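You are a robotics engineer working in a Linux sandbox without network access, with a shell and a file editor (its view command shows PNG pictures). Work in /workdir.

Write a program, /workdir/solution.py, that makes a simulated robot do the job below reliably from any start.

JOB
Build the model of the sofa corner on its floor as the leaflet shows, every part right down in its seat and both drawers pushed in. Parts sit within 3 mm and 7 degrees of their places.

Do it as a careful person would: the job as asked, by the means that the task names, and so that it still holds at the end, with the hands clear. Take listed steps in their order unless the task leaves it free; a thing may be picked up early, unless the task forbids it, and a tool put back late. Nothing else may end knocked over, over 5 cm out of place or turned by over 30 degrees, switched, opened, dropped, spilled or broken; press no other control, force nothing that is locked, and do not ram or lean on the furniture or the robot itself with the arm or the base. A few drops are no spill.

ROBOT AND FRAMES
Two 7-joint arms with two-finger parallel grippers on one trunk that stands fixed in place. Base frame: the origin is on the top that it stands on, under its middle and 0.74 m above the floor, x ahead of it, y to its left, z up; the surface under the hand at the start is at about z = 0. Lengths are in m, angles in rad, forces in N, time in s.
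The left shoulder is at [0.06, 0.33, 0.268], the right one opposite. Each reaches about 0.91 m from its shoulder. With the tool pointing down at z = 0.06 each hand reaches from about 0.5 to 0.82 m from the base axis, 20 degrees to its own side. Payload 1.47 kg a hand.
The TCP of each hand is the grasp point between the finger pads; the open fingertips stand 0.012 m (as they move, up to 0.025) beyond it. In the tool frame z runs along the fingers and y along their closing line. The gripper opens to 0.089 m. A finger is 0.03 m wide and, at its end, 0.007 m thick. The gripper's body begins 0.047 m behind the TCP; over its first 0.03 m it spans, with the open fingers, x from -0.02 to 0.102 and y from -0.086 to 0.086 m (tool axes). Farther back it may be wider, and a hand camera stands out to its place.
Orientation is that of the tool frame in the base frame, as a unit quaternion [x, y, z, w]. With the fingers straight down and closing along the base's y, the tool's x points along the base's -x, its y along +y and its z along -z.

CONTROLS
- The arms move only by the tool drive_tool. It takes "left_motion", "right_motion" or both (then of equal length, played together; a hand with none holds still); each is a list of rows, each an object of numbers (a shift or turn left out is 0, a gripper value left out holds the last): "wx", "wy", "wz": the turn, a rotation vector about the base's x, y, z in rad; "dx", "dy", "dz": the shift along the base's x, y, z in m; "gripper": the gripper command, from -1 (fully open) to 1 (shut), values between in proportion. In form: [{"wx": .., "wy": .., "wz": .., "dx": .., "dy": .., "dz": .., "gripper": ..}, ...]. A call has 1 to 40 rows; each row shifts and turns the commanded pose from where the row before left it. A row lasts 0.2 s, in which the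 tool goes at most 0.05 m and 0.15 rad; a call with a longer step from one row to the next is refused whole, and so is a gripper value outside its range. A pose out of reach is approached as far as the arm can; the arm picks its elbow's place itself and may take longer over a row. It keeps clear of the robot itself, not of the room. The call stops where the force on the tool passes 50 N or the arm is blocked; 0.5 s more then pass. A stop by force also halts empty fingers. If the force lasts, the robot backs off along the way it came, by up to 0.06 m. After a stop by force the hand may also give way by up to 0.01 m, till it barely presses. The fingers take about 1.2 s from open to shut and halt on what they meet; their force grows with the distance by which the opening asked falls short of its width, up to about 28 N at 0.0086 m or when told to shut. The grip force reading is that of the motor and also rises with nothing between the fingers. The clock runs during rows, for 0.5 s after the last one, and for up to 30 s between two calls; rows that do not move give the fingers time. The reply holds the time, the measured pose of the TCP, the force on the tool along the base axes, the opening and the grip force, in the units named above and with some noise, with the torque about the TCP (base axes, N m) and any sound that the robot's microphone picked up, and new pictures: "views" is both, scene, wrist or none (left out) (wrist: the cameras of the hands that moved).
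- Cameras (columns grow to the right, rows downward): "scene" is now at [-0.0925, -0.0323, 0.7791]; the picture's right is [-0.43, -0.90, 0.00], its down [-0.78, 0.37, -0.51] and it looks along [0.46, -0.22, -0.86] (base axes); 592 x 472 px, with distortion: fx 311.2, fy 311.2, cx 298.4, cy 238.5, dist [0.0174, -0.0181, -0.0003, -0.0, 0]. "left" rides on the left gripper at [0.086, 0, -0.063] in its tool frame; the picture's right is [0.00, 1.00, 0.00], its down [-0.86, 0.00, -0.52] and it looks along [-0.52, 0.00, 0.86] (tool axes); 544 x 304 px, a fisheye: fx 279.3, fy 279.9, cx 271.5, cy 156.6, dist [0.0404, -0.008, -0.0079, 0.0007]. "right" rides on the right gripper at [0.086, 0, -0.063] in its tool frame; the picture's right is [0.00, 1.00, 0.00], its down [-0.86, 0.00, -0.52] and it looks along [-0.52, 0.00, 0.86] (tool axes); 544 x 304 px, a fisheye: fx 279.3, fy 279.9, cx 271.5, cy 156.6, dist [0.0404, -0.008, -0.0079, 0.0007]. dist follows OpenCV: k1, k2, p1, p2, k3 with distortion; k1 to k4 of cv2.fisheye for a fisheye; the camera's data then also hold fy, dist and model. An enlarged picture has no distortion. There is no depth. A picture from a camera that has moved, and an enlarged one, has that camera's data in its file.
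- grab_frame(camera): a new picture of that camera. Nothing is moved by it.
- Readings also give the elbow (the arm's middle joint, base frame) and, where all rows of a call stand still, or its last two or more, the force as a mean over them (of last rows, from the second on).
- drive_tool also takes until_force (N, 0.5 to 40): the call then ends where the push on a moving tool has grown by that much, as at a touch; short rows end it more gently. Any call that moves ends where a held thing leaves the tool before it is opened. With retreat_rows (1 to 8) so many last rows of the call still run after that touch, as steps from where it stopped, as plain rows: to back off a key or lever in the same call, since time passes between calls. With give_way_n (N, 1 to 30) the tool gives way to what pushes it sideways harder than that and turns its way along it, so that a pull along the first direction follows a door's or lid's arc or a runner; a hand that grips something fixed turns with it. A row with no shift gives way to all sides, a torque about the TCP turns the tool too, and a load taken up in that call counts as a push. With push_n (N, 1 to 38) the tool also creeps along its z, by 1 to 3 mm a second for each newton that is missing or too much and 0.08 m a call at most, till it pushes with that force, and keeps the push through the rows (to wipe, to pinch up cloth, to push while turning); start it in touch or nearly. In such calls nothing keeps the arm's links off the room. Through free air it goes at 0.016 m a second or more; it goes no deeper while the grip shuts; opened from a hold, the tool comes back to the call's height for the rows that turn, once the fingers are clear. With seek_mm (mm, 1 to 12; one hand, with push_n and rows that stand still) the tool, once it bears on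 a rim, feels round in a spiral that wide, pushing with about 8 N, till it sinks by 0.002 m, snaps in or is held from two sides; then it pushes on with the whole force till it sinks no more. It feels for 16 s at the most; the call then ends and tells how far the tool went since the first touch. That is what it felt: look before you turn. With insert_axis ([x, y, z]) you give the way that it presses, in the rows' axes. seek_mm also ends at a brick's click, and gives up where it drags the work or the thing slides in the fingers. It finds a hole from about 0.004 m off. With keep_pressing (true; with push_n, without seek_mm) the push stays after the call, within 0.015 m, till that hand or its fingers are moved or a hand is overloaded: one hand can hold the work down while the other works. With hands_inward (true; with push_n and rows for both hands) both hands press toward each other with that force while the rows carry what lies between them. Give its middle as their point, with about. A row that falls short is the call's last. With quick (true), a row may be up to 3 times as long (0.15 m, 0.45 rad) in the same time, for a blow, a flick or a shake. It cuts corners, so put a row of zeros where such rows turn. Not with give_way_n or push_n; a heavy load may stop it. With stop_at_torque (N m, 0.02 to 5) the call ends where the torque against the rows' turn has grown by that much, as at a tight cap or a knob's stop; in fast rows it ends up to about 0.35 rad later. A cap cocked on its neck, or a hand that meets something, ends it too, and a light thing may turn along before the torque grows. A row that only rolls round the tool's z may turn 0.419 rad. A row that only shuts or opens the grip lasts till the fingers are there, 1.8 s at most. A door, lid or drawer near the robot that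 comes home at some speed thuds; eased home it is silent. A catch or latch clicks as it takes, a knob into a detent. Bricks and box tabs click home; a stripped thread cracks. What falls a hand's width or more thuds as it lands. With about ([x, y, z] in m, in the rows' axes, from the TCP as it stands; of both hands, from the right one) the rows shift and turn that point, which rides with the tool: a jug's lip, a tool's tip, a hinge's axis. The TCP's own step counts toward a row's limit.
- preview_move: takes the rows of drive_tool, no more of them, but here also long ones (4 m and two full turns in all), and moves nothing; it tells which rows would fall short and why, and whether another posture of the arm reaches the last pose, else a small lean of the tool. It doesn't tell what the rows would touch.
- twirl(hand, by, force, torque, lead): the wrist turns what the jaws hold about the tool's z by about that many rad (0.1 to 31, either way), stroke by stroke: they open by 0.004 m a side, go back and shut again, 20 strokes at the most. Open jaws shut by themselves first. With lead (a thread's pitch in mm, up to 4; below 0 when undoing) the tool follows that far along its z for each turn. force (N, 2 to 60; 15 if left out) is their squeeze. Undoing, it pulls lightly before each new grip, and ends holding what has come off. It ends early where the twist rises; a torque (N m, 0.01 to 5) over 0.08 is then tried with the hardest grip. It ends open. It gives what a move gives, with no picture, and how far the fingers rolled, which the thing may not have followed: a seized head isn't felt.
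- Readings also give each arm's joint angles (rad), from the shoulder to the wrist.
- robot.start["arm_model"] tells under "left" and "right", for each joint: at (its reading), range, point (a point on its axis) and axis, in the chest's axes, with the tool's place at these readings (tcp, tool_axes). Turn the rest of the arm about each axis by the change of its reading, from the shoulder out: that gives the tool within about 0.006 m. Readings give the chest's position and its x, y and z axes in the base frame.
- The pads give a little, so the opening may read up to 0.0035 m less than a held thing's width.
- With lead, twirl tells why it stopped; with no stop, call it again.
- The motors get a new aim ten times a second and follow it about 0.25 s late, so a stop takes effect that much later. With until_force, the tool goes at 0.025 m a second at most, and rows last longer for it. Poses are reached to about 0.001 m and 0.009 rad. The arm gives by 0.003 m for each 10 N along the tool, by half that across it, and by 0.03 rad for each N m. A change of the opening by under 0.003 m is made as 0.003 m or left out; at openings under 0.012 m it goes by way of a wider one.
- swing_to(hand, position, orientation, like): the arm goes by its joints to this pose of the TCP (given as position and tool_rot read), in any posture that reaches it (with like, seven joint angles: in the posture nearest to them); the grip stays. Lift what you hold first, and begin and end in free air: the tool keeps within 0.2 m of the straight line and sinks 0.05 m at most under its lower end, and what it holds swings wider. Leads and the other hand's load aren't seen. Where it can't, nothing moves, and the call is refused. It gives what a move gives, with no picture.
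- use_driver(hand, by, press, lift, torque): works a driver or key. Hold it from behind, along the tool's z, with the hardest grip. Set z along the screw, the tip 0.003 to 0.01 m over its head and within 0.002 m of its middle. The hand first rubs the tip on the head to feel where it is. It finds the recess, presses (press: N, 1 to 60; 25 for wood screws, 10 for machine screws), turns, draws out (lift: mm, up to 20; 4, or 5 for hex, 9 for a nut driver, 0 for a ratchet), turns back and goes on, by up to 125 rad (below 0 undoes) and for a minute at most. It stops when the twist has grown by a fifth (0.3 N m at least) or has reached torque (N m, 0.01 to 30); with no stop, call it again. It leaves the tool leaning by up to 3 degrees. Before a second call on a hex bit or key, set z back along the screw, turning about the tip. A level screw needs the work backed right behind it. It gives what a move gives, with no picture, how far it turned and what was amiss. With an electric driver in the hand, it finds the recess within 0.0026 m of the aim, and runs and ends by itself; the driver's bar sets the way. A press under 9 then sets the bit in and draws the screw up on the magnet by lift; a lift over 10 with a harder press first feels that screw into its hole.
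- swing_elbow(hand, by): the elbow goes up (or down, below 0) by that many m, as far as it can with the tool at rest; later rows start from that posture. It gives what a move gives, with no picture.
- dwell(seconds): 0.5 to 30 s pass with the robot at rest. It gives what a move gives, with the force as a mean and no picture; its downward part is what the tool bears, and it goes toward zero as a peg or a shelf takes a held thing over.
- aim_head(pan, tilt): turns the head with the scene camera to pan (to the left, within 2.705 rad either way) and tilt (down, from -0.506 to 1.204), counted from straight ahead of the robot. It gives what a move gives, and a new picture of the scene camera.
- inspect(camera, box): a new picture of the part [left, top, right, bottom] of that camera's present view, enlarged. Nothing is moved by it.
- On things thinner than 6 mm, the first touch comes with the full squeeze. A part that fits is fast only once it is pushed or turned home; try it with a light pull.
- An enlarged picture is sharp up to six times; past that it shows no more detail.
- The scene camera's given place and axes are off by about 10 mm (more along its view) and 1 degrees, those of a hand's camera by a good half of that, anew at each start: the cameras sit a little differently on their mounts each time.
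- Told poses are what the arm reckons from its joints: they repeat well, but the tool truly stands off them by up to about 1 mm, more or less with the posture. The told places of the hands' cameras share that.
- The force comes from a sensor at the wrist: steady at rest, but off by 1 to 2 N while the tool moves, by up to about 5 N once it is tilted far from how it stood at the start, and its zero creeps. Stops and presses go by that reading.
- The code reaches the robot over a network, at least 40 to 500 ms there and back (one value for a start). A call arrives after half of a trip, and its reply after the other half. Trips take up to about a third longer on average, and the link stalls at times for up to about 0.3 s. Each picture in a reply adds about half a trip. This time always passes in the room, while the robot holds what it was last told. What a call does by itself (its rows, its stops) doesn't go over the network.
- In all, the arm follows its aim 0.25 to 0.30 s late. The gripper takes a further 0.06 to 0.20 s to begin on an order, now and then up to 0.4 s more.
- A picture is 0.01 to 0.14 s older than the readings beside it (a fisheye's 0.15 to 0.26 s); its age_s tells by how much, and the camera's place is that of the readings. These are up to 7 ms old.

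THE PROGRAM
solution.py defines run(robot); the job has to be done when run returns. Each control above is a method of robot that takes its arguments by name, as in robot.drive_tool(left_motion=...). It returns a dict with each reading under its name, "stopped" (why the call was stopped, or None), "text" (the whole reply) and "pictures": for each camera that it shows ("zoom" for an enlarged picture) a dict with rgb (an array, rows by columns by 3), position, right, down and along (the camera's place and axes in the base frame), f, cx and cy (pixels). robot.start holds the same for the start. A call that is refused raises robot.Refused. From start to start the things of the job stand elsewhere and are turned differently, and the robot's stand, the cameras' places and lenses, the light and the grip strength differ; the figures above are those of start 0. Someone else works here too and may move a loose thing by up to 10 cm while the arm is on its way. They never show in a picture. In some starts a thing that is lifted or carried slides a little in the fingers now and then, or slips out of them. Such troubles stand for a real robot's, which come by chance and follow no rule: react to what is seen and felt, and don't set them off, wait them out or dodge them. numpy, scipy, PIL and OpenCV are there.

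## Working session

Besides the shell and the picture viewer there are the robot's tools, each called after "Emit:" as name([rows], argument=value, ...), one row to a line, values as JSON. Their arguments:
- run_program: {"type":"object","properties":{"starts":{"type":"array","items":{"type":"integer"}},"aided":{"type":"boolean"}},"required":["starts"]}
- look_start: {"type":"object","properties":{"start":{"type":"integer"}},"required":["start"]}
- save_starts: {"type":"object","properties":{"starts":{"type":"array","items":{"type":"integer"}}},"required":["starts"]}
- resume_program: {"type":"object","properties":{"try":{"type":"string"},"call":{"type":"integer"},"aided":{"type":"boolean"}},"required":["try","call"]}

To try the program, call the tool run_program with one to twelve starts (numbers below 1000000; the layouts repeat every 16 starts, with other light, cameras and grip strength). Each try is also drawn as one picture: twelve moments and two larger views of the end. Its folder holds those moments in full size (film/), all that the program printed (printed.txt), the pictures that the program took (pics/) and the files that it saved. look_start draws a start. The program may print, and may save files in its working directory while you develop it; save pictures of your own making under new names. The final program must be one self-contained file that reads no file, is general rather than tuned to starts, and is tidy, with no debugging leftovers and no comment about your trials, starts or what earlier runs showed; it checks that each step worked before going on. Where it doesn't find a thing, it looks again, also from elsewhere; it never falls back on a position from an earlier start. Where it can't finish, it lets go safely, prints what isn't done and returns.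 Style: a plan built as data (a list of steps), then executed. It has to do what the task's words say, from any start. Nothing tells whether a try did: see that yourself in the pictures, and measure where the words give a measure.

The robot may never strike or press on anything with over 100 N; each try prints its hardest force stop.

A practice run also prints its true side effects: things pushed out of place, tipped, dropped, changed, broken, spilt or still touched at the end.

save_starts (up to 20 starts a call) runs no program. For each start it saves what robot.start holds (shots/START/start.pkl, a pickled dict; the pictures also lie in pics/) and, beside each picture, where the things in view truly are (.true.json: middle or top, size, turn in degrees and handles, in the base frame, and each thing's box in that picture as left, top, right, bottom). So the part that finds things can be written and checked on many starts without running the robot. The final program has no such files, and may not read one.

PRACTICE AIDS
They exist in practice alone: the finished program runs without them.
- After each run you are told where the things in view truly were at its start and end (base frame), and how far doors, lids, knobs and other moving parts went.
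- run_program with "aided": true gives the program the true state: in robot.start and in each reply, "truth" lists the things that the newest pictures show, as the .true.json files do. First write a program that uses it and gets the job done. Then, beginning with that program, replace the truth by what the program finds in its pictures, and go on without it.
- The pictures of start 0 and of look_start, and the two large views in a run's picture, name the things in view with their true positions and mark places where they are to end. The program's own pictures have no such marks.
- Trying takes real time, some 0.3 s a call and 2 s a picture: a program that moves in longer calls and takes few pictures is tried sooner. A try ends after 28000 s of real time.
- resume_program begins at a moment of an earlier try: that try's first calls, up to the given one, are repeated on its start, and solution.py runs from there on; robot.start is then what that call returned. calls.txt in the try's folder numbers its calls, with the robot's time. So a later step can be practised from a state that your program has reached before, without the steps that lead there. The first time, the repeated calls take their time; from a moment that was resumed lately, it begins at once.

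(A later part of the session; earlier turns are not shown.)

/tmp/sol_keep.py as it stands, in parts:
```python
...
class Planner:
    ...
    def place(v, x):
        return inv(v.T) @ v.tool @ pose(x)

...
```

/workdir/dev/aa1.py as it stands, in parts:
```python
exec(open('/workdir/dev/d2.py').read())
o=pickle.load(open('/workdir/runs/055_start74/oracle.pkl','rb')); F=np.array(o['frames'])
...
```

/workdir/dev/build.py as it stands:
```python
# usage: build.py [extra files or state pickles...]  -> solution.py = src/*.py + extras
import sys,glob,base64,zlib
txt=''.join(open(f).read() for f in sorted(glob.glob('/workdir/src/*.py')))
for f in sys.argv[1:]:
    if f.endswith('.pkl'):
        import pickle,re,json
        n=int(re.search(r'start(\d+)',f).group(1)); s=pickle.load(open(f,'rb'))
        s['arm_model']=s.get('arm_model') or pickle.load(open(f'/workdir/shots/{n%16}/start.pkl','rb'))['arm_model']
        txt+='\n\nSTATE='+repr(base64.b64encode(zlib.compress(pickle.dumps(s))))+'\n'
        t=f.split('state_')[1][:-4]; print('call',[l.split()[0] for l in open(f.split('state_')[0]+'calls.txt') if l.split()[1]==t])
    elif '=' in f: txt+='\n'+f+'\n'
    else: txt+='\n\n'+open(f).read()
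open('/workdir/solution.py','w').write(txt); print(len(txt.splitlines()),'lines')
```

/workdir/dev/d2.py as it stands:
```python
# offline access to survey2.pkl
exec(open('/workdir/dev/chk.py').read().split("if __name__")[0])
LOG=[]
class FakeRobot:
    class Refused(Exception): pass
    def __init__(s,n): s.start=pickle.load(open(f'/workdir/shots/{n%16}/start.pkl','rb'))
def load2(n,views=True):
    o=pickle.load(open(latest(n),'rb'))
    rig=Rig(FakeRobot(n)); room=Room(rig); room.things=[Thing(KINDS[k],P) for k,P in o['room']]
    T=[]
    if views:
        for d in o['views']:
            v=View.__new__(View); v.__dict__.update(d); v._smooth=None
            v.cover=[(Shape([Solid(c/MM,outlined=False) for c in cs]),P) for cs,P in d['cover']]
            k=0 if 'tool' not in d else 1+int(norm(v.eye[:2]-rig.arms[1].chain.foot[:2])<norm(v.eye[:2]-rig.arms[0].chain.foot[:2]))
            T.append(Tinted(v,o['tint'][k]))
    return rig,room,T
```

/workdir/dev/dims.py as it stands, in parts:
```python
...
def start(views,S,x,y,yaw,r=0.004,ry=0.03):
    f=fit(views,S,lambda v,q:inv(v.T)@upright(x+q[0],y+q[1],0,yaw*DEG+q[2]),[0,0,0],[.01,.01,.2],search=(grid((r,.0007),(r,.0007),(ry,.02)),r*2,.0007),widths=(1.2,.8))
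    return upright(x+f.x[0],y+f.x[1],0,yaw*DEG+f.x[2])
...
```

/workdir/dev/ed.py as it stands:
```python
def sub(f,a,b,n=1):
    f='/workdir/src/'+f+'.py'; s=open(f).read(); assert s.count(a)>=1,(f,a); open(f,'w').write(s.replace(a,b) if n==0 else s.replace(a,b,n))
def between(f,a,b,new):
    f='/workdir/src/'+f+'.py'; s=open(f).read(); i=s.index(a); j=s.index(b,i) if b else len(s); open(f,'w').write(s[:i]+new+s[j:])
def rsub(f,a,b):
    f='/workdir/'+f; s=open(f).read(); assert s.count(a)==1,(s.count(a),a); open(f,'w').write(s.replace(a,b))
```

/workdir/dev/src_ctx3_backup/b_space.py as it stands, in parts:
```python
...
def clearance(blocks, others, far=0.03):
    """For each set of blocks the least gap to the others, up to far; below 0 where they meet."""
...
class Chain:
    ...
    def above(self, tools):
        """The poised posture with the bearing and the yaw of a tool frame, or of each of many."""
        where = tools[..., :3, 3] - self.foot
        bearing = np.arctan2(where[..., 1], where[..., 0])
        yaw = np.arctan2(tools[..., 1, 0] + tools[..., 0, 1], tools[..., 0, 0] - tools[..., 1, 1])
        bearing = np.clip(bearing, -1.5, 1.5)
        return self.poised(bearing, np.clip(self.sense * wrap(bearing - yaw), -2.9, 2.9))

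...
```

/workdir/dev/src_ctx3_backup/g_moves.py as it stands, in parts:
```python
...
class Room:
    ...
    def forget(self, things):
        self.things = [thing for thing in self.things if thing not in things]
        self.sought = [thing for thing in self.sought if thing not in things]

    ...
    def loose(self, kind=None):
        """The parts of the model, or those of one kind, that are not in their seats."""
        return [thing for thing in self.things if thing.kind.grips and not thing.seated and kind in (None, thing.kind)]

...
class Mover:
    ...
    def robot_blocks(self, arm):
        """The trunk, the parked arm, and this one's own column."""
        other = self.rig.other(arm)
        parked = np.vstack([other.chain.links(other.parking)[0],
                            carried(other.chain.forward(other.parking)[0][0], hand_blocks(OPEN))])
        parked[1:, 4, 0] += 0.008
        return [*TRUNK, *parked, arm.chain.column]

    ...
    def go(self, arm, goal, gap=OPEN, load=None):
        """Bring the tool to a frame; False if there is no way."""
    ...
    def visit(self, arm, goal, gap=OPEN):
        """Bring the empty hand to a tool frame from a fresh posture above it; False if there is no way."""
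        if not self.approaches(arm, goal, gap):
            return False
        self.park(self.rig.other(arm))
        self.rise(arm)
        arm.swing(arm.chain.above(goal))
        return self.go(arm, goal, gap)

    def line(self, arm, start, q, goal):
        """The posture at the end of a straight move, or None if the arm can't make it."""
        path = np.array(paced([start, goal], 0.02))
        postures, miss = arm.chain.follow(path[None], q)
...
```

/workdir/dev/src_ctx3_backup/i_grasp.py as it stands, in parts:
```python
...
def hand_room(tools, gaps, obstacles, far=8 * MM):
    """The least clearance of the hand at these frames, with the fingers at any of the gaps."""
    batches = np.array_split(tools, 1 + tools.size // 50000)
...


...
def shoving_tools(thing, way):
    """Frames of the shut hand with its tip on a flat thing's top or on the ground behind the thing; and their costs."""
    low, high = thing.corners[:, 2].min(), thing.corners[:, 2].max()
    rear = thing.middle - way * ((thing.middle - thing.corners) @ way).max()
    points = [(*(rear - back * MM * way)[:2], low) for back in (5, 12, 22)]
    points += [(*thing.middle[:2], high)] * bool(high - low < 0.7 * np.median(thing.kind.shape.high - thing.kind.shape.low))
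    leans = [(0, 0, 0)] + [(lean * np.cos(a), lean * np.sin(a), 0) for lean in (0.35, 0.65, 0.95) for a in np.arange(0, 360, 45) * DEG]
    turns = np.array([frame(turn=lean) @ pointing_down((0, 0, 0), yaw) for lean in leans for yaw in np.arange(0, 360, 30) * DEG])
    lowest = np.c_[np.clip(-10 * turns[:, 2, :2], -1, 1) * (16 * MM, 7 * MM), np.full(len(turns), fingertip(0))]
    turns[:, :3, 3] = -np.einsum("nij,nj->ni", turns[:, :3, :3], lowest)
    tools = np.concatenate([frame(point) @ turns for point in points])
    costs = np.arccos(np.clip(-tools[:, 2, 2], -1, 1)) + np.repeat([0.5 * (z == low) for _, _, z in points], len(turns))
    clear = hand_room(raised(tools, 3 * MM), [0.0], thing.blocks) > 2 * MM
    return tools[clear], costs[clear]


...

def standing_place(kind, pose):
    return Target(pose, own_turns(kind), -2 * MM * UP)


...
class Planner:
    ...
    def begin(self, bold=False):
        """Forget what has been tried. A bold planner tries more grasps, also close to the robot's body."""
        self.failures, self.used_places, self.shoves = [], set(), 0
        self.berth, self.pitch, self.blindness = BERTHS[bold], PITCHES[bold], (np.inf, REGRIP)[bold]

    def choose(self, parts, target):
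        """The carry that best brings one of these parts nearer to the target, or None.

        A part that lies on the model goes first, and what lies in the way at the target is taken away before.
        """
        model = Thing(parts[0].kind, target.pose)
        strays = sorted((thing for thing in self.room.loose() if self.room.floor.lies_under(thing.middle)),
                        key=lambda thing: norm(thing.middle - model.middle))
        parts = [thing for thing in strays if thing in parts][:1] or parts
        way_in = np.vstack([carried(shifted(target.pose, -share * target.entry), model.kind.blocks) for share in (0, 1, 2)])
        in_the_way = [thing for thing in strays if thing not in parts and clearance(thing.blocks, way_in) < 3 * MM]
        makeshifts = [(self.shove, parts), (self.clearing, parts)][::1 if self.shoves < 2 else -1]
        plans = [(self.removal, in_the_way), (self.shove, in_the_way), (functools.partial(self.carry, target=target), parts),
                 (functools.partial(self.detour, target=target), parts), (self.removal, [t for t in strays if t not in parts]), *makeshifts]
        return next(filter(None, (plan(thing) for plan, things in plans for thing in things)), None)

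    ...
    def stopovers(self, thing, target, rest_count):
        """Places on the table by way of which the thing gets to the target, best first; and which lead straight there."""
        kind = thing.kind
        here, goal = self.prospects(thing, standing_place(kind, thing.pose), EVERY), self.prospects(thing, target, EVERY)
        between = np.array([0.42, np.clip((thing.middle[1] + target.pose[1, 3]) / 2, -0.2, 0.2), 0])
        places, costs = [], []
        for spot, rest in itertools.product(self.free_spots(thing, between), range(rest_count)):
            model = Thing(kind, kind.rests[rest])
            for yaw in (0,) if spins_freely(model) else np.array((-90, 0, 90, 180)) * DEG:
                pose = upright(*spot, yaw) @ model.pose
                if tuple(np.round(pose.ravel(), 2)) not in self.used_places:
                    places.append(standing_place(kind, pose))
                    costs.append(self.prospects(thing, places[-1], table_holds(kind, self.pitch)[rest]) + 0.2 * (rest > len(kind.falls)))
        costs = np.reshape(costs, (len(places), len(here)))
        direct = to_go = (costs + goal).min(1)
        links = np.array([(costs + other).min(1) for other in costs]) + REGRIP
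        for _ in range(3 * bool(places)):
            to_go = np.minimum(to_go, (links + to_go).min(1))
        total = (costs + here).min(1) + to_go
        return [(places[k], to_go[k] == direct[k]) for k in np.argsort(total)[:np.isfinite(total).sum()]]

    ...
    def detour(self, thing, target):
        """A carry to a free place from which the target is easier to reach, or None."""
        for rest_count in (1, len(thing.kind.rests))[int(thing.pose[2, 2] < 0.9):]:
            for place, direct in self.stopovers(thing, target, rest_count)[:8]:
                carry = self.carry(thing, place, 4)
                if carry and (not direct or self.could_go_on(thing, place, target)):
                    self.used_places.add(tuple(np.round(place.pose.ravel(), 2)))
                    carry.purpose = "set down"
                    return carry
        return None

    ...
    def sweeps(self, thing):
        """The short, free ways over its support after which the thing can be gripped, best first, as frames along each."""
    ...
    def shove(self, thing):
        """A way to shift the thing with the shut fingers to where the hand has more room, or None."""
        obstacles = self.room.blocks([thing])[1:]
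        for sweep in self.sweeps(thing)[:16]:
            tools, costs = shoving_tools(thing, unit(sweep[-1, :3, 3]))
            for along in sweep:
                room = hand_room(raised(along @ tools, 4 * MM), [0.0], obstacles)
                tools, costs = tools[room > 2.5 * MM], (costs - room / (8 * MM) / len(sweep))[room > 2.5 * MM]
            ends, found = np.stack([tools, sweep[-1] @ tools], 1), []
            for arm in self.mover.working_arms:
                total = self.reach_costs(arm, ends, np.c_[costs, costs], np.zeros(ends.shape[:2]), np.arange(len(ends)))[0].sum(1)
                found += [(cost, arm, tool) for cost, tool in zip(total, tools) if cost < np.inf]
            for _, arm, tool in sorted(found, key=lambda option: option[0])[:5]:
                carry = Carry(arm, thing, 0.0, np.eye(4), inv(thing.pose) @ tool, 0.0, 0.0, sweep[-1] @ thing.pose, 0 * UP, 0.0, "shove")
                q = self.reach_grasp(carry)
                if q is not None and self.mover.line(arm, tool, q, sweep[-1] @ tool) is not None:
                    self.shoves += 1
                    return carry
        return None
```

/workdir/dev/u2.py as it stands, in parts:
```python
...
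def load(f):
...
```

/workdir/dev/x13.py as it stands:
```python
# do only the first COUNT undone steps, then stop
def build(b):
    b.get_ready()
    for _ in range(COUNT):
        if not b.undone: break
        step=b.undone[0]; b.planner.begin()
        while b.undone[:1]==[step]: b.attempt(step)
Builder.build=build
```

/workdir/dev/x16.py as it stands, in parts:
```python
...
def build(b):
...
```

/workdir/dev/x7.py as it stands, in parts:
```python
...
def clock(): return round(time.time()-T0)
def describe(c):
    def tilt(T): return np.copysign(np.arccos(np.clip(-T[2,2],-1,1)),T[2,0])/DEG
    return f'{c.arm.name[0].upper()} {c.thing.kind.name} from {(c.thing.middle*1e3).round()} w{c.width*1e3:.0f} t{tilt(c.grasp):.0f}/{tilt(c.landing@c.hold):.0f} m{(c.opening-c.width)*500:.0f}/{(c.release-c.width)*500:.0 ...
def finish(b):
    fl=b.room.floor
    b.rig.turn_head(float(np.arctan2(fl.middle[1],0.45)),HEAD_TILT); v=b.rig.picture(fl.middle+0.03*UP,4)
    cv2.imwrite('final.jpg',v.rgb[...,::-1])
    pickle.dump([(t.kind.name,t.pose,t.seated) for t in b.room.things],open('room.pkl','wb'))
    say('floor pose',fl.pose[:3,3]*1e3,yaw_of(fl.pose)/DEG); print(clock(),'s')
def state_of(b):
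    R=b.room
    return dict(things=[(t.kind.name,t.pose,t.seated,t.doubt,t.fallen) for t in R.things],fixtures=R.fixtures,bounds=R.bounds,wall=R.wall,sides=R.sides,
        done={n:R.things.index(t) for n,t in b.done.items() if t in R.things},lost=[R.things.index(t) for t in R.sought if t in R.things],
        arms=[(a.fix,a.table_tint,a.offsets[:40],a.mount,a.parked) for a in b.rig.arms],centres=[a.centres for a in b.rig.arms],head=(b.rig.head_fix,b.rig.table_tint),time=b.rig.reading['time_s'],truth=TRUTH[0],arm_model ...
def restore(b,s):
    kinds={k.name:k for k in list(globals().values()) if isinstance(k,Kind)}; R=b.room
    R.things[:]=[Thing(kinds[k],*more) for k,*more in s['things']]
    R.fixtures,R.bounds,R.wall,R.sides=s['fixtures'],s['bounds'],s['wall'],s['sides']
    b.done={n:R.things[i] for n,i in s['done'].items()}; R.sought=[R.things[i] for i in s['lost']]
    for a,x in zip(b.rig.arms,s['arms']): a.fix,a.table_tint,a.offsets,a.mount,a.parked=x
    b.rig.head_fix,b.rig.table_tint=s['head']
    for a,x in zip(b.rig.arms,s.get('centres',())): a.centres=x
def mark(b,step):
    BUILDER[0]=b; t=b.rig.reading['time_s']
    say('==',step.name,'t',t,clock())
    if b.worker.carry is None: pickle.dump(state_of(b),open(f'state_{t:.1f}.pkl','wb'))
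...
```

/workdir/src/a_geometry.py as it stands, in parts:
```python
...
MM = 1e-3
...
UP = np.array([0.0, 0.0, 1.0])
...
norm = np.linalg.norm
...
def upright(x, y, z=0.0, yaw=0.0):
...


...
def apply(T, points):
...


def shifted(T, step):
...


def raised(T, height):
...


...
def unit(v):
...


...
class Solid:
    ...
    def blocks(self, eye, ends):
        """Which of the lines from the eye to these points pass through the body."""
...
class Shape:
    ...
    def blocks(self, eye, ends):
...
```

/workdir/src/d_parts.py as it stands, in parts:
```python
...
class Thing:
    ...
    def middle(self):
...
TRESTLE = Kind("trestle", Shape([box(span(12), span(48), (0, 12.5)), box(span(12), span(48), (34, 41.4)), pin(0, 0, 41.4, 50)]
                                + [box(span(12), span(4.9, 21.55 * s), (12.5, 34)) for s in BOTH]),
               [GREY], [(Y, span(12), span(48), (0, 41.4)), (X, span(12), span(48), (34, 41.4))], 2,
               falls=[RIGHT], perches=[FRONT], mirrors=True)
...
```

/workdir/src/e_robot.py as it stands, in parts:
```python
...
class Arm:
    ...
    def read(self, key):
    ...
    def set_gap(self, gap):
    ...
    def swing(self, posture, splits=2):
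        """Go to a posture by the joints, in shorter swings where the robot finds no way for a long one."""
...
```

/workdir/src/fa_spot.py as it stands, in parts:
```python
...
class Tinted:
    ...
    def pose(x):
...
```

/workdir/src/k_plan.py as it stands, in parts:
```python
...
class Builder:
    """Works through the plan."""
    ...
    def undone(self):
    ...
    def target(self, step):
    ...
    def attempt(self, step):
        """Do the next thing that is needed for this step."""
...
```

```bash
cd /workdir; python - <<'E'
exec(open('/workdir/dev/ed.py').read())
sub('g_moves','''        arm.swing(arm.chain.above(goal))
        return self.go(arm, goal, gap)
''','''        arm.swing(arm.chain.above(goal))
        if self.go(arm, goal, gap):
            return True
        arm.set_gap(gap)        # the robot's preview takes the fingers as they stand
        return self.go(arm, goal, gap)
''')
E
cat dev/chk.py | head -30; cat > dev/off.py <<'E'
# offline builder from a state pickle
exec(open('/workdir/dev/d2.py').read())
import time
src=open('/workdir/dev/x7.py').read(); exec(src[src.index('def describe'):src.index('def finish')]); exec(src[src.index('def restore'):src.index('def mark')])
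def builder(f):
    n=int(re.search(r'start(\d+)',f).group(1)); s=pickle.load(open(f,'rb')); r=FakeRobot(n); r.start['arm_model']=s.get('arm_model') or r.start['arm_model']
    b=Builder(r); restore(b,s); b.room.sought=[]; return b
E
cat > dev/aa2.py <<'E'
import re
exec(open('/workdir/dev/off.py').read())
b=builder('/workdir/runs/053_start74/state_1407.2.pkl')
print([(t.kind.name,t.middle.round(3)) for t in b.room.loose(TRESTLE)])
t=b.room.loose(TRESTLE)[0]; print(t.pose.round(3))
print('to column',clearance(t.blocks,[b.rig.arms[1].chain.column],0.1))
for bold in (False,True):
    b.planner.begin(bold); t0=time.time()
    sw=b.planner.sweeps(t); print(len(sw),[tuple((s[-1,:2,3]*1e3).round()) for s in sw[:16]])
    obstacles=b.room.blocks([t])[1:]
    for sweep in sw[:16]:
        tools,costs=shoving_tools(t,unit(sweep[-1,:3,3])); n=[len(tools)]
        for along in sweep:
            room=hand_room(raised(along@tools,4*MM),[0.0],obstacles); tools=tools[room>2.5*MM]
        n.append(len(tools))
        if len(tools): n.append(hand_room(tools,[0.0],b.mover.robot_blocks(b.rig.arms[1]),0.03).max().round(4))
        print(n,end=' ')
    c=b.planner.choose([t],b.target(b.undone[0])); print(c and (c.purpose,describe(c)),time.time()-t0)
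E
python dev/aa2.py
```

```text
# compare survey2.pkl rooms with truth
exec(open('/workdir/dev/data.py').read())
KINDS={k.name:k for k in list(globals().values()) if isinstance(k,Kind)}
def latest(n,name='survey2.pkl'): return sorted(glob.glob(f'/workdir/runs/*_start{n}/{name}'))[-1]
def truth(n):
    if n!=9: return dataset(n)['things']
    things=[]
    for f in glob.glob(f'/workdir/shots/{n}/pics/*.true.json'):
        for t in json.load(open(f))['things']:
            if t['name'] in NAMES and not any(x.kind is NAMES[t['name']] and norm(x.pose[:2,3]-t['centre'][:2])<0.008 for x in things):
                th=Thing(NAMES[t['name']],upright(*t['centre'][:2],max(0,t['foot_top_z'][0]),t['yaw']*DEG)); th.tilt=t['tilt']; things.append(th)
    return things
def compare(n,things):
    T=truth(n); bad=[]; errs=[]
    for t in T:
        c=[x for x in things if x.kind is t.kind]
        if not c: bad.append(f'{t.kind.name} missing'); continue
        x=min(c,key=lambda x:norm(x.middle[:2]-t.pose[:2,3])); d=norm(x.middle[:2]-t.pose[:2,3])*1e3
        dy=0 if t.kind.turns==ROUND else wrap((yaw_of(x.pose)-yaw_of(t.pose))*t.kind.turns)/t.kind.turns/DEG
        errs.append(d)
        if d>3 or abs(dy)>4 or (x.pose[2,2]<0.9)!=(t.tilt>20): bad.append(f'{t.kind.name} d{d:.1f} yaw{dy:.0f} up{x.pose[2,2]:.1f} tilt{t.tilt}')
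    odd=[f'{x.kind.name} lying {x.middle[:2].round(2)}' for x in things if x.pose[2,2]<0.9]
    print(n,len(things),'truth',len(T),'med %.1f'%np.median(errs),bad,odd)
if __name__=='__main__':
    for n in map(int,sys.argv[1:]):
        o=pickle.load(open(latest(n),'rb')); compare(n,[Thing(KINDS[k],P) for k,P in o['room']])
[('trestle', array([ 0.11, -0.4 ,  0.02]))]
[[ 0.03  0.   -1.    0.14]
 [-1.    0.   -0.03 -0.4 ]
 [ 0.    1.    0.    0.02]
 [ 0.    0.    0.    1.  ]]
to column 0.01274431107314336
68 [(np.float64(60.0), np.float64(-75.0)), (np.float64(75.0), np.float64(-75.0)), (np.float64(60.0), np.float64(-90.0)), (np.float64(90.0), np.float64(-60.0)), (np.float64(75.0), np.float64(-45.0)), (np.float64(60.0), np.float64(-60.0)), (np.float64(75.0), np.float64(-60.0)), (np.float64(45.0), np.float64(-75.0)), (np.float64(30.0), np.float64(-75.0)), (np.float64(45.0), np.float64(-90.0)), (np.float64(45.0), np.float64(-60.0)), (np.float64(60.0), np.float64(-45.0)), (np.float64(15.0), np.float64(-75.0)), (np.float64(30.0), np.float64(-60.0)), (np.float64(30.0), np.float64(-90.0)), (np.float64(45.0), np.float64(-45.0))]
[180, 0] [191, 0] [166, 0] [211, 0] [197, 0] [191, 0] [198, 0] [154, 0] [142, 0] [148, 0] [172, 0] [207, 0] [110, 0] [148, 0] [138, 0] [191, 0] None 13.426663398742676
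68 [(np.float64(60.0), np.float64(-75.0)), (np.float64(75.0), np.float64(-75.0)), (np.float64(60.0), np.float64(-90.0)), (np.float64(90.0), np.float64(-60.0)), (np.float64(75.0), np.float64(-45.0)), (np.float64(60.0), np.float64(-60.0)), (np.float64(75.0), np.float64(-60.0)), (np.float64(45.0), np.float64(-75.0)), (np.float64(30.0), np.float64(-75.0)), (np.float64(45.0), np.float64(-90.0)), (np.float64(45.0), np.float64(-60.0)), (np.float64(60.0), np.float64(-45.0)), (np.float64(15.0), np.float64(-75.0)), (np.float64(30.0), np.float64(-60.0)), (np.float64(30.0), np.float64(-90.0)), (np.float64(45.0), np.float64(-45.0))]
[180, 0] [191, 0] [166, 0] [211, 0] [197, 0] [191, 0] [198, 0] [154, 0] [142, 0] [148, 0] [172, 0] [207, 0] [110, 0] [148, 0] [138, 0] [191, 0] None 25.180974006652832
```

```bash
cd /workdir; python - <<'E'
exec(open('/workdir/dev/ed.py').read())
sub('i_grasp','''        for sweep in self.sweeps(thing)[:16]:
            tools, costs''','''        for sweep in self.sweeps(thing):
            tools, costs''')
E
sed -i 's/for sweep in sw\[:16\]/for sweep in sw/; s/print(len(sw),.*/print(len(sw))/' dev/aa2.py; head -12 dev/data.py; python dev/aa2.py; grep "^==" runs/052_start74/log.txt | awk '{$NF=""; print}' | tr '\n' ';'
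```

```text
exec(open('/workdir/dev/lib.py').read())
def mkview(d):
    v=View.__new__(View); v.__dict__.update(d); v._smooth=None; v.cover=[]
    if 'tool' in d: v.cover=[(Shape([box_with_margin(r) for r in finger_ranges(OPEN)]),v.tool)]
    return v
def survey(n):
    f=sorted(glob.glob(f'/workdir/runs/*_start{n}/survey.pkl'))[-1]; o=pickle.load(open(f,'rb'))
    for k in('scene','hand','cal'): o[k]=[mkview(d) for d in o[k]]
    return o
NAMES={'model sofa leg':LEG,'model sofa base':BASE,'model seat pad':PAD,'model armrest':ARMREST,'model sofa back':BACK,'model table trestle':TRESTLE,
 'model table top':TOP,'model lampshade':SHADE,'model sideboard':SIDEBOARD,'model drawer':DRAWER,'model vase':VASE,'model lamp stand':STAND,'model window':WINDOW}
LAYOUTS=[n for n in range(16) if n!=9]
[('trestle', array([ 0.11, -0.4 ,  0.02]))]
[[ 0.03  0.   -1.    0.14]
 [-1.    0.   -0.03 -0.4 ]
 [ 0.    1.    0.    0.02]
 [ 0.    0.    0.    1.  ]]
to column 0.01274431107314336
68
[180, 0] [191, 0] [166, 0] [211, 0] [197, 0] [191, 0] [198, 0] [154, 0] [142, 0] [148, 0] [172, 0] [207, 0] [110, 0] [148, 0] [138, 0] [191, 0] [212, 0] [166, 0] [122, 0] [211, 0] [180, 0] [212, 0] [172, 0] [94, 0] [157, 0] [202, 0] [138, 0] [191, 0] [94, 0] [197, 0] [130, 0] [174, 0] [108, 0] [218, 0] [188, 0] [124, 0] [94, 0] [148, 0] [134, 0] [194, 0] [180, 0] [140, 0] [191, 0] [130, 0] [191, 0] [204, 0] [94, 0] [130, 0] [94, 0] [172, 0] [212, 0] [173, 0] [201, 6, np.float64(0.014)] [191, 1, np.float64(0.0026)] [134, 0] [180, 0] [118, 1, np.float64(0.0059)] [212, 1, np.float64(0.0045)] [193, 1, np.float64(0.0081)] [212, 0] [124, 0] [200, 5, np.float64(0.0199)] [120, 1, np.float64(0.0044)] [157, 0] [180, 0] [128, 0] [180, 3, np.float64(0.0118)] [195, 11, np.float64(0.03)] None 18.385485649108887
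68
[180, 0] [191, 0] [166, 0] [211, 0] [197, 0] [191, 0] [198, 0] [154, 0] [142, 0] [148, 0] [172, 0] [207, 0] [110, 0] [148, 0] [138, 0] [191, 0] [212, 0] [166, 0] [122, 0] [211, 0] [180, 0] [212, 0] [172, 0] [94, 0] [157, 0] [202, 0] [138, 0] [191, 0] [94, 0] [197, 0] [130, 0] [174, 0] [108, 0] [218, 0] [188, 0] [124, 0] [94, 0] [148, 0] [134, 0] [194, 0] [180, 0] [140, 0] [191, 0] [130, 0] [191, 0] [204, 0] [94, 0] [130, 0] [94, 0] [172, 0] [212, 0] [173, 0] [201, 6, np.float64(0.014)] [191, 1, np.float64(0.0026)] [134, 0] [180, 0] [118, 1, np.float64(0.0059)] [212, 1, np.float64(0.0045)] [193, 1, np.float64(0.0081)] [212, 0] [124, 0] [200, 5, np.float64(0.0199)] [120, 1, np.float64(0.0044)] [157, 0] [180, 0] [128, 0] [180, 3, np.float64(0.0118)] [195, 11, np.float64(0.03)] ('shove', 'R trestle from [ 111. -403.   24.] w0 t37/37 m0/0 h[11, -17, 69] so0') 28.434004068374634
== rear left leg t 167.60 ;== rear right leg t 229.70 ;== front left leg t 274.50 ;== front right leg t 311.50 ;== front right leg t 329.40 ;== front right leg t 431.20 ;== front right leg t 431.20 ;== front right leg t 486.20 ;== front right leg t 570.50 ;== front right leg t 624.00 ;== front right leg t 726.20 ;== front right leg t 812.60 ;== sofa base t 852.90 ;== left seat pad t 879.40 ;== right seat pad t 906.60 ;== sofa back t 938.00 ;== left armrest t 968.50 ;== right armrest t 1002.70 ;== left trestle t 1034.30 ;== right trestle t 1066.20 ;== right trestle t 1103.80 ;== right trestle t 1144.30 ;== table top t 1175.00 ;== table top t 1251.70 ;== lamp stand t 1284.60 ;== lampshade t 1323.90 ;== sideboard t 1356.40 ;== sideboard t 1374.20 ;== sideboard t 1417.00 ;== vase t 1464.60 ;== left drawer t 1494.90 ;== left drawer t 1511.20 ;== left drawer t 1538.70 ;== left drawer t 1560.20 ;== left drawer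 t 1590.60 ;== right drawer t 1645.00 ;== window t 1689.80 ;
```

```bash
cd /workdir; cat > dev/aa3.py <<'E'
# fallen parts near a foot: does the planner get them to their seats?
import re
exec(open('/workdir/dev/off.py').read())
seed,count=int(sys.argv[1]),int(sys.argv[2]); only=[int(x) for x in sys.argv[3:]]
STATES=['274.5','906.6','1002.7','1066.2','1175.0','1284.6','1323.9','1356.4','1464.6','1645.0','1066.2','1645.0']
for k in only or range(seed*1000,seed*1000+count):
    rng=np.random.default_rng(k)
    b=builder(f'/workdir/runs/052_start74/state_{STATES[k%len(STATES)]}.pkl'); step=b.undone[0]; t=b.room.loose(step.kind)[0]
    b.room.forget([x for x in b.room.loose(step.kind) if x is not t])
    arm=b.rig.arms[1]; obstacles=b.room.blocks([t])[1:]
    while True:
        a=rng.uniform(-1.5,1.5); r=rng.uniform(0.07,0.15); rest=rng.integers(1+len(t.kind.falls))
        t.pose=upright(*(arm.chain.foot+(r*np.cos(a),r*np.sin(a),0))[:2],0,rng.uniform(0,6.28))@t.kind.rests[rest]
        if clearance(t.blocks,obstacles)>1*MM and 5*MM<clearance(t.blocks,[arm.chain.column],0.1)<35*MM: break
    out=[k,t.kind.name,rest,(t.middle[:2]*1e3).round(),round(clearance(t.blocks,[arm.chain.column],0.1)*1e3)]; t0=time.time(); b.planner.begin(); bold=False
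    for n in range(7):
        c=b.planner.choose([t],b.target(step))
        out.append(c and c.purpose+('' if c.thing is t else ':'+c.thing.kind.name))
        if not c:
            if bold: out.append('STUCK'); break
            bold=True; b.planner.begin(True); continue
        if c.purpose=='seat' or c.purpose=='set down' and c.thing is t: break
        c.thing.pose=c.landing
    print(*out,round(time.time()-t0),flush=True)
E
export OMP_NUM_THREADS=1 OPENBLAS_NUM_THREADS=1; (timeout 560 python dev/aa3.py 1 60 > dev/aa3_1.txt 2>&1 &) ; timeout 560 python dev/aa3.py 2 60 > dev/aa3_2.txt 2>&1; cat dev/aa3_1.txt dev/aa3_2.txt
```

```text
1000 table top 0 [ 131. -417.] 8 shove shove set down:sideboard seat 24
1001 lamp stand 0 [  82. -413.] 6 None seat 56
1002 lampshade 2 [ 152. -364.] 13 None set down 64
1003 sideboard 2 [ 120. -442.] 11 set down 15
1004 vase 0 [ 150. -313.] 16 None seat 52
1005 drawer 0 [ 118. -423.] 24 shove set down 19
1006 trestle 1 [ 164. -385.] 27 shove set down 16
1007 drawer 0 [ 132. -422.] 29 shove set down 17
1008 leg 0 [  73. -421.] 20 seat 7
1009 pad 0 [ 126. -232.] 18 seat 1
1010 armrest 0 [  99. -436.] 28 shove shove seat 46
1011 trestle 0 [ 152. -399.] 28 set down 7
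1012 table top 0 [ 125. -451.] 23 shove seat 11
1013 lamp stand 1 [ 174. -330.] 32 shove set down 48
1014 lampshade 2 [ 175. -352.] 35 None set down 57
1015 sideboard 0 [ 124. -461.] 32 seat 0
1016 vase 0 [ 132. -407.] 31 seat 5
1017 drawer 0 [ 162. -294.] 20 shove set down 19
1018 trestle 1 [ 162. -300.] 19 shove set down 15
1019 drawer 0 [ 127. -406.] 15 set down 3
1020 leg 0 [ 150. -308.] 21 set down 32
1021 pad 1 [ 162. -306.] 21 shove set down 17
2000 vase 0 [ 143. -291.] 15 None seat 55
2001 drawer 0 [  79. -227.] 10 set down 5
2002 trestle 0 [ 103. -265.] 7 None seat 21
2003 drawer 0 [ 138. -237.] 34 set down 4
2004 leg 1 [ 145. -292.] 18 None shove seat 78
2005 pad 1 [ 146. -264.] 21 shove set down 17
2006 armrest 0 [ 110. -227.] 30 seat 2
2007 trestle 0 [ 156. -399.] 31 set down 7
2008 table top 0 [ 107. -214.] 16 seat 1
2009 lamp stand 0 [ 154. -284.] 22 seat 6
2010 lampshade 2 [ 144. -411.] 28 set down 18
2011 sideboard 0 [ 106. -438.] 15 seat 1
2012 vase 1 [ 152. -382.] 24 None set down 64
2013 drawer 0 [  98. -220.] 29 set down 3
2014 trestle 1 [  85. -446.] 30 shove set down 16
2015 drawer 0 [  72. -431.] 7 set down 3
2016 leg 1 [  76. -234.] 15 seat 2
2017 pad 0 [  87. -221.] 29 set down 5
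2018 armrest 0 [ 144. -333.] 13 set down:trestle None set down 67
2019 trestle 1 [ 111. -422.] 8 shove set down 16
2020 table top 0 [ 136. -271.] 6 shove seat 5
```

```bash
cd /workdir; sed -i 's/for bold in (False,True)/for bold in (False,)/; s/range(7)/range(3)/' dev/x16.py; cat >> dev/x16.py <<'E'
def build2(b):
    build(b); b.room.forget(b.room.loose(TRESTLE)); b.room.sought=[Thing(TRESTLE,upright(0.13,-0.39,0.02))]
    step=b.undone[0]; b.planner.begin()
    while b.undone[:1]==[step]: b.attempt(step)
Builder.build=build2
E
python dev/build.py dev/x7.py dev/x16.py st/start74/state_1016.4.pkl
```

```text
call ['604']
2791 lines
```

Emit:
resume_program(try="051_start74", call=604)

```text
start 74: the program ran to its end; ended at 2300 s after 643 calls; force stops 0; side effects: none; picture: runs/057_start74/film.png
truly, at the start (base frame, m): model sofa leg middle [0.063, -0.155, 0.02], turned 144.0 degrees; model sofa leg middle [0.151, -0.295, 0.006], turned 125.0 degrees; model sofa leg middle [0.421, 0.041, 0.02], turned 147.0 degrees; model sofa leg middle [0.108, 0.111, 0.02], turned 60.0 degrees; model sofa base middle [0.34, 0.08, 0.012], turned -92.0 degrees; model seat pad middle [0.445, 0.187, 0.007], turned -106.0 degrees; model armrest middle [0.347, 0.23, 0.016], turned 27.0 degrees; model seat pad middle [0.475, -0.251, 0.007], turned -67.0 degrees; model armrest middle [0.171, 0.205, 0.016], turned 137.0 degrees; model sofa back middle [0.479, 0.024, 0.025], turned 80.0 degrees; model table trestle middle [0.115, -0.404, 0.025], turned -94.0 degrees; model table trestle middle [0.194, -0.55, 0.025], turned -78.0 degrees; model table top middle [0.297, -0.508, 0.005], turned -97.0 degrees; model lamp stand middle [0.409, -0.779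, 0.056], turned 57.0 degrees; model sideboard middle [0.1, -0.571, 0.039], turned 70.0 degrees; model drawer middle [0.295, -0.66, 0.01], turned -57.0 degrees
truly, at the end (base frame, m): model sofa leg middle [0.323, -0.286, 0.039], turned 90.0 degrees; model sofa leg middle [0.323, -0.154, 0.039], turned 129.0 degrees; model sofa base middle [0.341, -0.221, 0.064], turned -90.0 degrees; model seat pad middle [0.333, -0.188, 0.075], turned -90.0 degrees; model armrest middle [0.333, -0.146, 0.084], turned 90.0 degrees; model seat pad middle [0.332, -0.253, 0.075], turned -90.0 degrees; model armrest middle [0.333, -0.296, 0.084], turned 90.0 degrees; model sofa back middle [0.362, -0.222, 0.093], turned -90.0 degrees; model table trestle middle [0.148, -0.378, 0.024], turned -144.0 degrees; model table trestle middle [0.246, -0.188, 0.045], turned 90.0 degrees; model table top middle [0.297, -0.508, 0.005], turned -97.0 degrees; model lamp stand middle [0.409, -0.779, 0.056], turned 57.0 degrees; model lampshade middle [0.141, -0.706, 0.014], turned 153.0 degrees; model sideboard middle [0.1, -0.571, 0.039], turned 70.0 degrees; model drawer middle [0.295, -0.66, 0.01], turned -57.0 degrees; model drawer middle [0.376, -0.699, 0.01], turned -71.0 degrees
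right trestle: the trestle can't be taken as it was seen.
right trestle: the right hand can't reach the trestle that way.
right trestle: the right hand can't reach the trestle that way.
right trestle: the right hand can't reach the trestle that way.
Stopped: the right trestle could not be put in its seat.
857 s
Not done: right trestle, table top, lamp stand, lampshade, sideboard, vase, left drawer, right drawer, window.
```

```bash
cd /workdir; grep -v "^review\|^preview" runs/057_start74/log.txt | cut -c1-150
```

```text
False shove R trestle from [ 155. -377.    6.] w0 t-37/-37 m0/0 h[16, -5, 39] so0 (array([ 160.76, -373.76,   41.22]), array([-0.1 , -0.9 , -0.43]), a
arrived [-0.45 -0.35 -0.18  2.94  0.05  1.19  0.93] True
False shove R trestle from [ 155. -377.    6.] w0 t-37/-37 m0/0 h[15, -11, 14] so0 (array([ 158.54, -387.36,   39.89]), array([ 0.4 ,  0.87, -0.3 ]), 
arrived [-0.43 -0.35  0.22  2.95 -0.09  1.18 -1.24] True
False shove R trestle from [ 155. -377.    6.] w0 t37/37 m0/0 h[15, -11, 14] so0 (array([ 158.54, -387.36,   39.89]), array([-0.4 , -0.87,  0.3 ]), ar
arrived [-0.49 -0.36  0.28  2.95 -0.07  1.17  1.87] True
== right trestle t 1068.50 40
found trestle [ 111.67 -403.25   24.  ] [0. 1. 0.] -87.66 ([0.69, 0.49, 0.66], 0.76)
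== right trestle t 1096.30 61
None None to None None
TROUBLE the trestle can't be taken as it was seen
== right trestle t 1096.30 72
found trestle [ 111.38 -403.24   24.  ] [0. 1. 0.] -88.23 ([0.48, 0.65, 0.6], 0.73)
== right trestle t 1147.40 94
== right trestle t 1237.20 121
shove R trestle from [ 111. -403.   24.] w0 t37/37 m0/0 h[11, -17, 69] so0 to [ 181.37 -387.47   24.  ] [0. 1. 0.]
== right trestle t 1287.70 156
found trestle [ 133.15 -388.04   24.  ] [0. 1. 0.] -126.85 ([0.67, 0.68, 0.65, 0.66, 0.38], 0.71)
== right trestle t 1378.80 225
set down R trestle from [ 133. -388.   24.] w12 t-25/-25 m9/9 h[0, -4, 26] so14 to [455.  60.  24.] [0. 1. 0.]
look trestle [-0.54 -0.42  0.  ] 0.70 0.87 1.00
TROUBLE the right hand can't reach the trestle that way
== right trestle t 1417.40 250
set down R trestle from [ 133. -388.   24.] w12 t-25/-25 m9/9 h[0, -4, 26] so14 to [430.  85.  24.] [0. 1. 0.]
look trestle [ 1.08 -0.67  0.  ] -0.11 0.77 1.00
TROUBLE the right hand can't reach the trestle that way
== right trestle t 1442.60 272
shove R trestle from [ 134. -389.   24.] w0 t37/37 m0/0 h[28, -17, 44] so0 to [ 183.85 -388.92   24.  ] [0. 1. 0.]
== right trestle t 1486.40 303
found trestle [ 148.58 -376.85   24.  ] [0. 1. 0.] -146.91 ([0.8, 0.35, 0.68], 0.77)
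== right trestle t 1514.80 327
set down R trestle from [ 149. -377.   24.] w12 t-40/-40 m9/9 h[0, -3, 30] so14 to [370. 125.  24.] [0. 1. 0.]
look trestle [-0.37 -0.36  0.  ] 0.23 0.82 1.00
TROUBLE the right hand can't reach the trestle that way
== right trestle t 1554.80 352
shove R trestle from [ 148. -377.   24.] w0 t37/37 m0/0 h[47, -17, 24] so0 to [ 176.94 -383.1    24.  ] [0. 1. 0.]
== right trestle t 1596.30 382
found trestle [ 148.44 -376.66   24.  ] [0. 1. 0.] -146.70 ([0.78, 0.33, 0.69], 0.72)
== right trestle t 1627.90 407
shove R trestle from [ 148. -377.   24.] w0 t37/37 m0/0 h[47, -17, 24] so0 to [ 177.17 -382.56   24.  ] [0. 1. 0.]
== right trestle t 1679.80 438
found trestle [ 148.36 -376.78   24.  ] [0. 1. 0.] -146.54 ([0.78, 0.31, 0.72, 0.22, 0.68], 0.72)
== right trestle t 1771.60 507
shove R trestle from [ 148. -377.   24.] w0 t37/37 m0/0 h[47, -17, 24] so0 to [ 177.14 -382.64   24.  ] [0. 1. 0.]
== right trestle t 1821.90 537
found trestle [ 148.24 -376.84   24.  ] [0. 1. 0.] -146.02 ([0.78, 0.31, 0.7], 0.74)
== right trestle t 1851.20 560
shove R trestle from [ 148. -377.   24.] w0 t37/37 m0/0 h[47, -17, 25] so0 to [ 177.21 -382.57   24.  ] [0. 1. 0.]
== right trestle t 1903.00 590
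found trestle [ 148.22 -376.81   24.  ] [0. 1. 0.] -146.02 ([0.79, 0.3, 0.67], 0.73)
== right trestle t 1932.00 613
shove R trestle from [ 148. -377.   24.] w0 t37/37 m0/0 h[47, -17, 25] so0 to [ 177.19 -382.54   24.  ] [0. 1. 0.]
== right trestle t 1984.10 644
found trestle [ 148.16 -376.88   24.  ] [0. 1. 0.] -145.71 ([0.8, 0.32, 0.68, 0.22, 0.71], 0.71)
== right trestle t 2078.00 713
shove R trestle from [ 148. -377.   24.] w0 t37/37 m0/0 h[47, -17, 25] so0 to [ 177.24 -382.53   24.  ] [0. 1. 0.]
== right trestle t 2128.00 743
found trestle [ 148.04 -377.04   24.  ] [0. 1. 0.] -145.14 ([0.8, 0.3, 0.7], 0.74)
== right trestle t 2157.40 766
shove R trestle from [ 148. -377.   24.] w0 t37/37 m0/0 h[47, -17, 25] so0 to [ 177.33 -382.55   24.  ] [0. 1. 0.]
== right trestle t 2209.50 797
found trestle [ 147.84 -377.16   24.  ] [0. 1. 0.] -144.52 ([0.8, 0.32, 0.7], 0.75)
== right trestle t 2239.10 821
shove R trestle from [ 148. -377.   24.] w0 t37/37 m0/0 h[47, -17, 26] so0 to [ 177.34 -382.52   24.  ] [0. 1. 0.]
floor pose [ 340.15 -219.84    0.  ] -90.07
```

```bash
cd /workdir; python - <<'E'
exec(open('/workdir/dev/ed.py').read())
sub('i_grasp','''    """Frames of the shut hand with its tip on a flat thing's top or on the ground behind the thing; and their costs."""
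''','''    """Frames of the shut hand with its tip on a flat thing's top or on the ground close behind the thing; and their costs."""
''')
sub('i_grasp','''    rear = thing.middle - way * ((thing.middle - thing.corners) @ way).max()
    points = [(*(rear - back * MM * way)[:2], low) for back in (5, 12, 22)]
''','''    rear = ((thing.middle - thing.corners) @ way).max()
    points = [(*(thing.middle - back * way)[:2], low) for back in np.arange(10 * MM, rear + 25 * MM, 7 * MM)]
''')
sub('i_grasp','''    clear = hand_room(raised(tools, 3 * MM), [0.0], thing.blocks) > 2 * MM
    return tools[clear], costs[clear]
''','''    above, here, ahead = (hand_room(shifted(tools, step), [0.0], thing.blocks) for step in (3 * MM * UP, 0 * UP, 9 * MM * way))
    close = (above > 2 * MM) & (np.minimum(here, ahead) < 1.5 * MM)
    return tools[close], costs[close]
''')
sub('i_grasp','''def standing_place(kind, pose):''','''def roughly(pose):
    return tuple(np.round(pose.ravel(), 2))


def standing_place(kind, pose):''')
sub('i_grasp','''tuple(np.round(pose.ravel(), 2)) not in self.used_places''','''roughly(pose) not in self.used_places''')
sub('i_grasp','''self.used_places.add(tuple(np.round(place.pose.ravel(), 2)))''','''self.used_places.add(roughly(place.pose))''')
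sub('i_grasp','''        self.failures, self.used_places, self.shoves = [], set(), 0
''','''        self.failures, self.used_places, self.shoves = [], set(), []
''')
sub('i_grasp','''if self.shoves < 2 else''','''if len(self.shoves) < 2 else''')
sub('i_grasp','''        for sweep in self.sweeps(thing):
            tools, costs''','''        for sweep in self.sweeps(thing):
            course = apply(sweep[0], thing.middle), apply(sweep[-1], thing.middle)
            if any(norm(np.subtract(course, tried), axis=1).max() < 0.01 for tried in self.shoves):
                continue
            tools, costs''')
sub('i_grasp','''self.shoves += 1''','''self.shoves.append(course)''')
sub('i_grasp','''        """A way to shift the thing with the shut fingers to where the hand has more room, or None."""''','''        """A way, not yet tried, to shift the thing with the shut fingers to where the hand has more room; or None."""''')
sub('i_grasp','''course = apply(sweep[0], thing.middle), apply(sweep[-1], thing.middle)''','''course = thing.middle, apply(sweep[-1], thing.middle)''')
E
cat dev/lib.py; python dev/build.py dev/x7.py dev/x13.py st/start74/state_1016.4.pkl COUNT=1
```

```text
import glob,pickle,json,sys,time
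for _f in sorted(glob.glob('/workdir/src/*.py')): exec(compile(open(_f).read(),_f,'exec'))
np.set_printoptions(precision=2,suppress=True,linewidth=170)
def overlay(view,items,scale=1,img=None,crop=None):
    im=(view.rgb[...,::-1] if img is None else img).copy()
    if scale!=1: im=cv2.resize(im,None,fx=scale,fy=scale,interpolation=cv2.INTER_CUBIC)
    for shape,T in items:
        e=Edges(view,shape,inv(view.T)@T,0.001)
        for p,k in zip(e.pixels,e.kind):
            q=np.round((p+0.5)*scale-0.5).astype(int); cv2.circle(im,tuple(map(int,q)),1 if scale>1 else 0,[(0,0,255),(255,0,0),(0,255,0)][k],-1)
    if crop is not None:
        px=(view.project(apply(items[0][1],items[0][0].corners))*scale); lo=np.maximum(px.min(0)-crop,0).astype(int); hi=(px.max(0)+crop).astype(int)
        im=im[lo[1]:hi[1],lo[0]:hi[0]]
    return im
def sheet(ims,cols,out='pics/m.png',cell=None,rot=True,labels=None):
    ims=[np.ascontiguousarray(i[::-1,::-1] if rot else i) for i in ims]
    if cell: ims=[cv2.resize(i,None,fx=cell/max(i.shape[:2]),fy=cell/max(i.shape[:2]),interpolation=cv2.INTER_AREA if cell<max(i.shape[:2]) else cv2.INTER_CUBIC) for i in ims]
    H=max(i.shape[0] for i in ims); W=max(i.shape[1] for i in ims); M=np.zeros((-(-len(ims)//cols)*H,cols*W,3),np.uint8)
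    for k,i in enumerate(ims):
        if labels: cv2.putText(i,str(labels[k]),(3,14),0,0.45,(0,0,255),1)
        M[k//cols*H:k//cols*H+i.shape[0],k%cols*W:k%cols*W+i.shape[1]]=i
    cv2.imwrite(out,M)
call ['604']
2787 lines
```

Emit:
resume_program(try="051_start74", call=604)

```text
start 74: the program ran to its end; ended at 2167 s after 668 calls; force stops 0; side effects: none; picture: runs/058_start74/film.png
truly, at the start (base frame, m): model sofa leg middle [0.063, -0.155, 0.02], turned 144.0 degrees; model sofa leg middle [0.151, -0.295, 0.006], turned 125.0 degrees; model sofa leg middle [0.421, 0.041, 0.02], turned 147.0 degrees; model sofa leg middle [0.108, 0.111, 0.02], turned 60.0 degrees; model sofa base middle [0.34, 0.08, 0.012], turned -92.0 degrees; model seat pad middle [0.445, 0.187, 0.007], turned -106.0 degrees; model armrest middle [0.347, 0.23, 0.016], turned 27.0 degrees; model seat pad middle [0.475, -0.251, 0.007], turned -67.0 degrees; model armrest middle [0.171, 0.205, 0.016], turned 137.0 degrees; model sofa back middle [0.479, 0.024, 0.025], turned 80.0 degrees; model table trestle middle [0.115, -0.404, 0.025], turned -94.0 degrees; model table trestle middle [0.194, -0.55, 0.025], turned -78.0 degrees; model table top middle [0.297, -0.508, 0.005], turned -97.0 degrees; model lamp stand middle [0.409, -0.779, 0.056], turned 57.0 degrees; model sideboard middle [0.1, -0.571, 0.039], turned 70.0 degrees; model drawer middle [0.295, -0.66, 0.01], turned -57.0 degrees
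truly, at the end (base frame, m): model sofa leg middle [0.323, -0.286, 0.039], turned 90.0 degrees; model sofa leg middle [0.323, -0.154, 0.039], turned 129.0 degrees; model sofa base middle [0.341, -0.221, 0.064], turned -90.0 degrees; model seat pad middle [0.333, -0.188, 0.075], turned -90.0 degrees; model armrest middle [0.333, -0.146, 0.084], turned 90.0 degrees; model seat pad middle [0.332, -0.253, 0.075], turned -90.0 degrees; model armrest middle [0.333, -0.296, 0.084], turned 90.0 degrees; model sofa back middle [0.362, -0.222, 0.093], turned -90.0 degrees; model table trestle middle [0.174, -0.353, 0.02], turned -168.0 degrees; model table trestle middle [0.246, -0.188, 0.045], turned 90.0 degrees; model table top middle [0.297, -0.508, 0.005], turned -97.0 degrees; model lamp stand middle [0.409, -0.779, 0.056], turned 57.0 degrees; model lampshade middle [0.141, -0.706, 0.014], turned 153.0 degrees; model sideboard middle [0.1, -0.571, 0.039], turned 70.0 degrees; model drawer middle [0.295, -0.66, 0.01], turned -57.0 degrees; model drawer middle [0.376, -0.699, 0.01], turned -71.0 degrees
right trestle: the trestle can't be taken as it was seen.
right trestle: the right hand can't reach the trestle that way.
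right trestle: the right hand can't reach the trestle that way.
right trestle: the right hand can't reach the trestle that way.
Stopped: no trestle is to be seen.
753 s
Not done: right trestle, table top, lamp stand, lampshade, sideboard, vase, left drawer, right drawer, window.
```

```bash
cd /workdir; grep -v "^review\|^preview" runs/058_start74/log.txt | cut -c1-150
```

```text
== right trestle t 1011.80 2
found trestle [ 111.59 -403.32   24.  ] [0. 1. 0.] -86.91 ([0.56, 0.66, 0.66], 0.79)
== right trestle t 1037.80 21
None None to None None
TROUBLE the trestle can't be taken as it was seen
== right trestle t 1037.80 39
found trestle [ 111.5 -403.3   24. ] [0. 1. 0.] -87.94 ([0.46, 0.63, 0.61], 0.72)
== right trestle t 1092.50 59
== right trestle t 1178.90 85
shove R trestle from [ 111. -403.   24.] w0 t37/37 m0/0 h[12, -17, 71] so0 to [ 181.48 -387.4    24.  ] [0. 1. 0.]
== right trestle t 1230.60 122
found trestle [ 132.9  -388.68   24.  ] [0. 1. 0.] -124.43 ([0.66, 0.69, 0.66, 0.62, 0.39], 0.7)
== right trestle t 1321.40 180
set down R trestle from [ 133. -389.   24.] w12 t-25/-25 m9/9 h[0, -4, 26] so14 to [455.  60.  24.] [0. 1. 0.]
look trestle [-0.51 -0.58  0.  ] 0.39 0.87 1.00
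TROUBLE the right hand can't reach the trestle that way
== right trestle t 1360.00 202
set down R trestle from [ 132. -389.   24.] w12 t-25/-25 m9/9 h[0, -4, 26] so14 to [430.  85.  24.] [0. 1. 0.]
TROUBLE the right hand can't reach the trestle that way
== right trestle t 1380.70 222
shove R trestle from [ 132. -389.   24.] w0 t37/37 m0/0 h[33, -17, 48] so0 to [ 183.11 -388.26   24.  ] [0. 1. 0.]
== right trestle t 1420.40 253
found trestle [ 133.12 -388.57   24.  ] [0. 1. 0.] -124.38 ([0.71, 0.59, 0.64], 0.72)
== right trestle t 1449.70 273
shove R trestle from [ 133. -389.   24.] w0 t37/37 m0/0 h[35, -17, 40] so0 to [ 183.75 -372.68   24.  ] [0. 1. 0.]
== right trestle t 1501.70 306
found trestle [ 150.19 -373.25   24.  ] [0. 1. 0.] -147.55 ([0.77, 0.3, 0.7], 0.74)
== right trestle t 1529.50 330
set down R trestle from [ 150. -373.   24.] w12 t-40/-40 m9/9 h[0, -3, 30] so14 to [370. 125.  24.] [0. 1. 0.]
look trestle [-0.26  0.09  0.  ] -0.07 0.84 1.00
TROUBLE the right hand can't reach the trestle that way
== right trestle t 1566.20 352
shove R trestle from [ 150. -373.   24.] w0 t37/37 m0/0 h[39, -17, 25] so0 to [ 178.31 -379.27   24.  ] [0. 1. 0.]
== right trestle t 1609.00 383
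found trestle [ 151.95 -371.99   24.  ] [0. 1. 0.] -147.34 ([0.79, 0.29, 0.72, 0.69, 0.32], 0.71)
== right trestle t 1697.60 445
shove R trestle from [ 152. -372.   24.] w0 t37/37 m0/0 h[36, -17, 18] so0 to [ 180.45 -363.04   24.  ] [0. 1. 0.]
== right trestle t 1747.30 474
== right trestle t 1946.70 626
floor pose [ 340.15 -219.84    0.  ] -90.07
```

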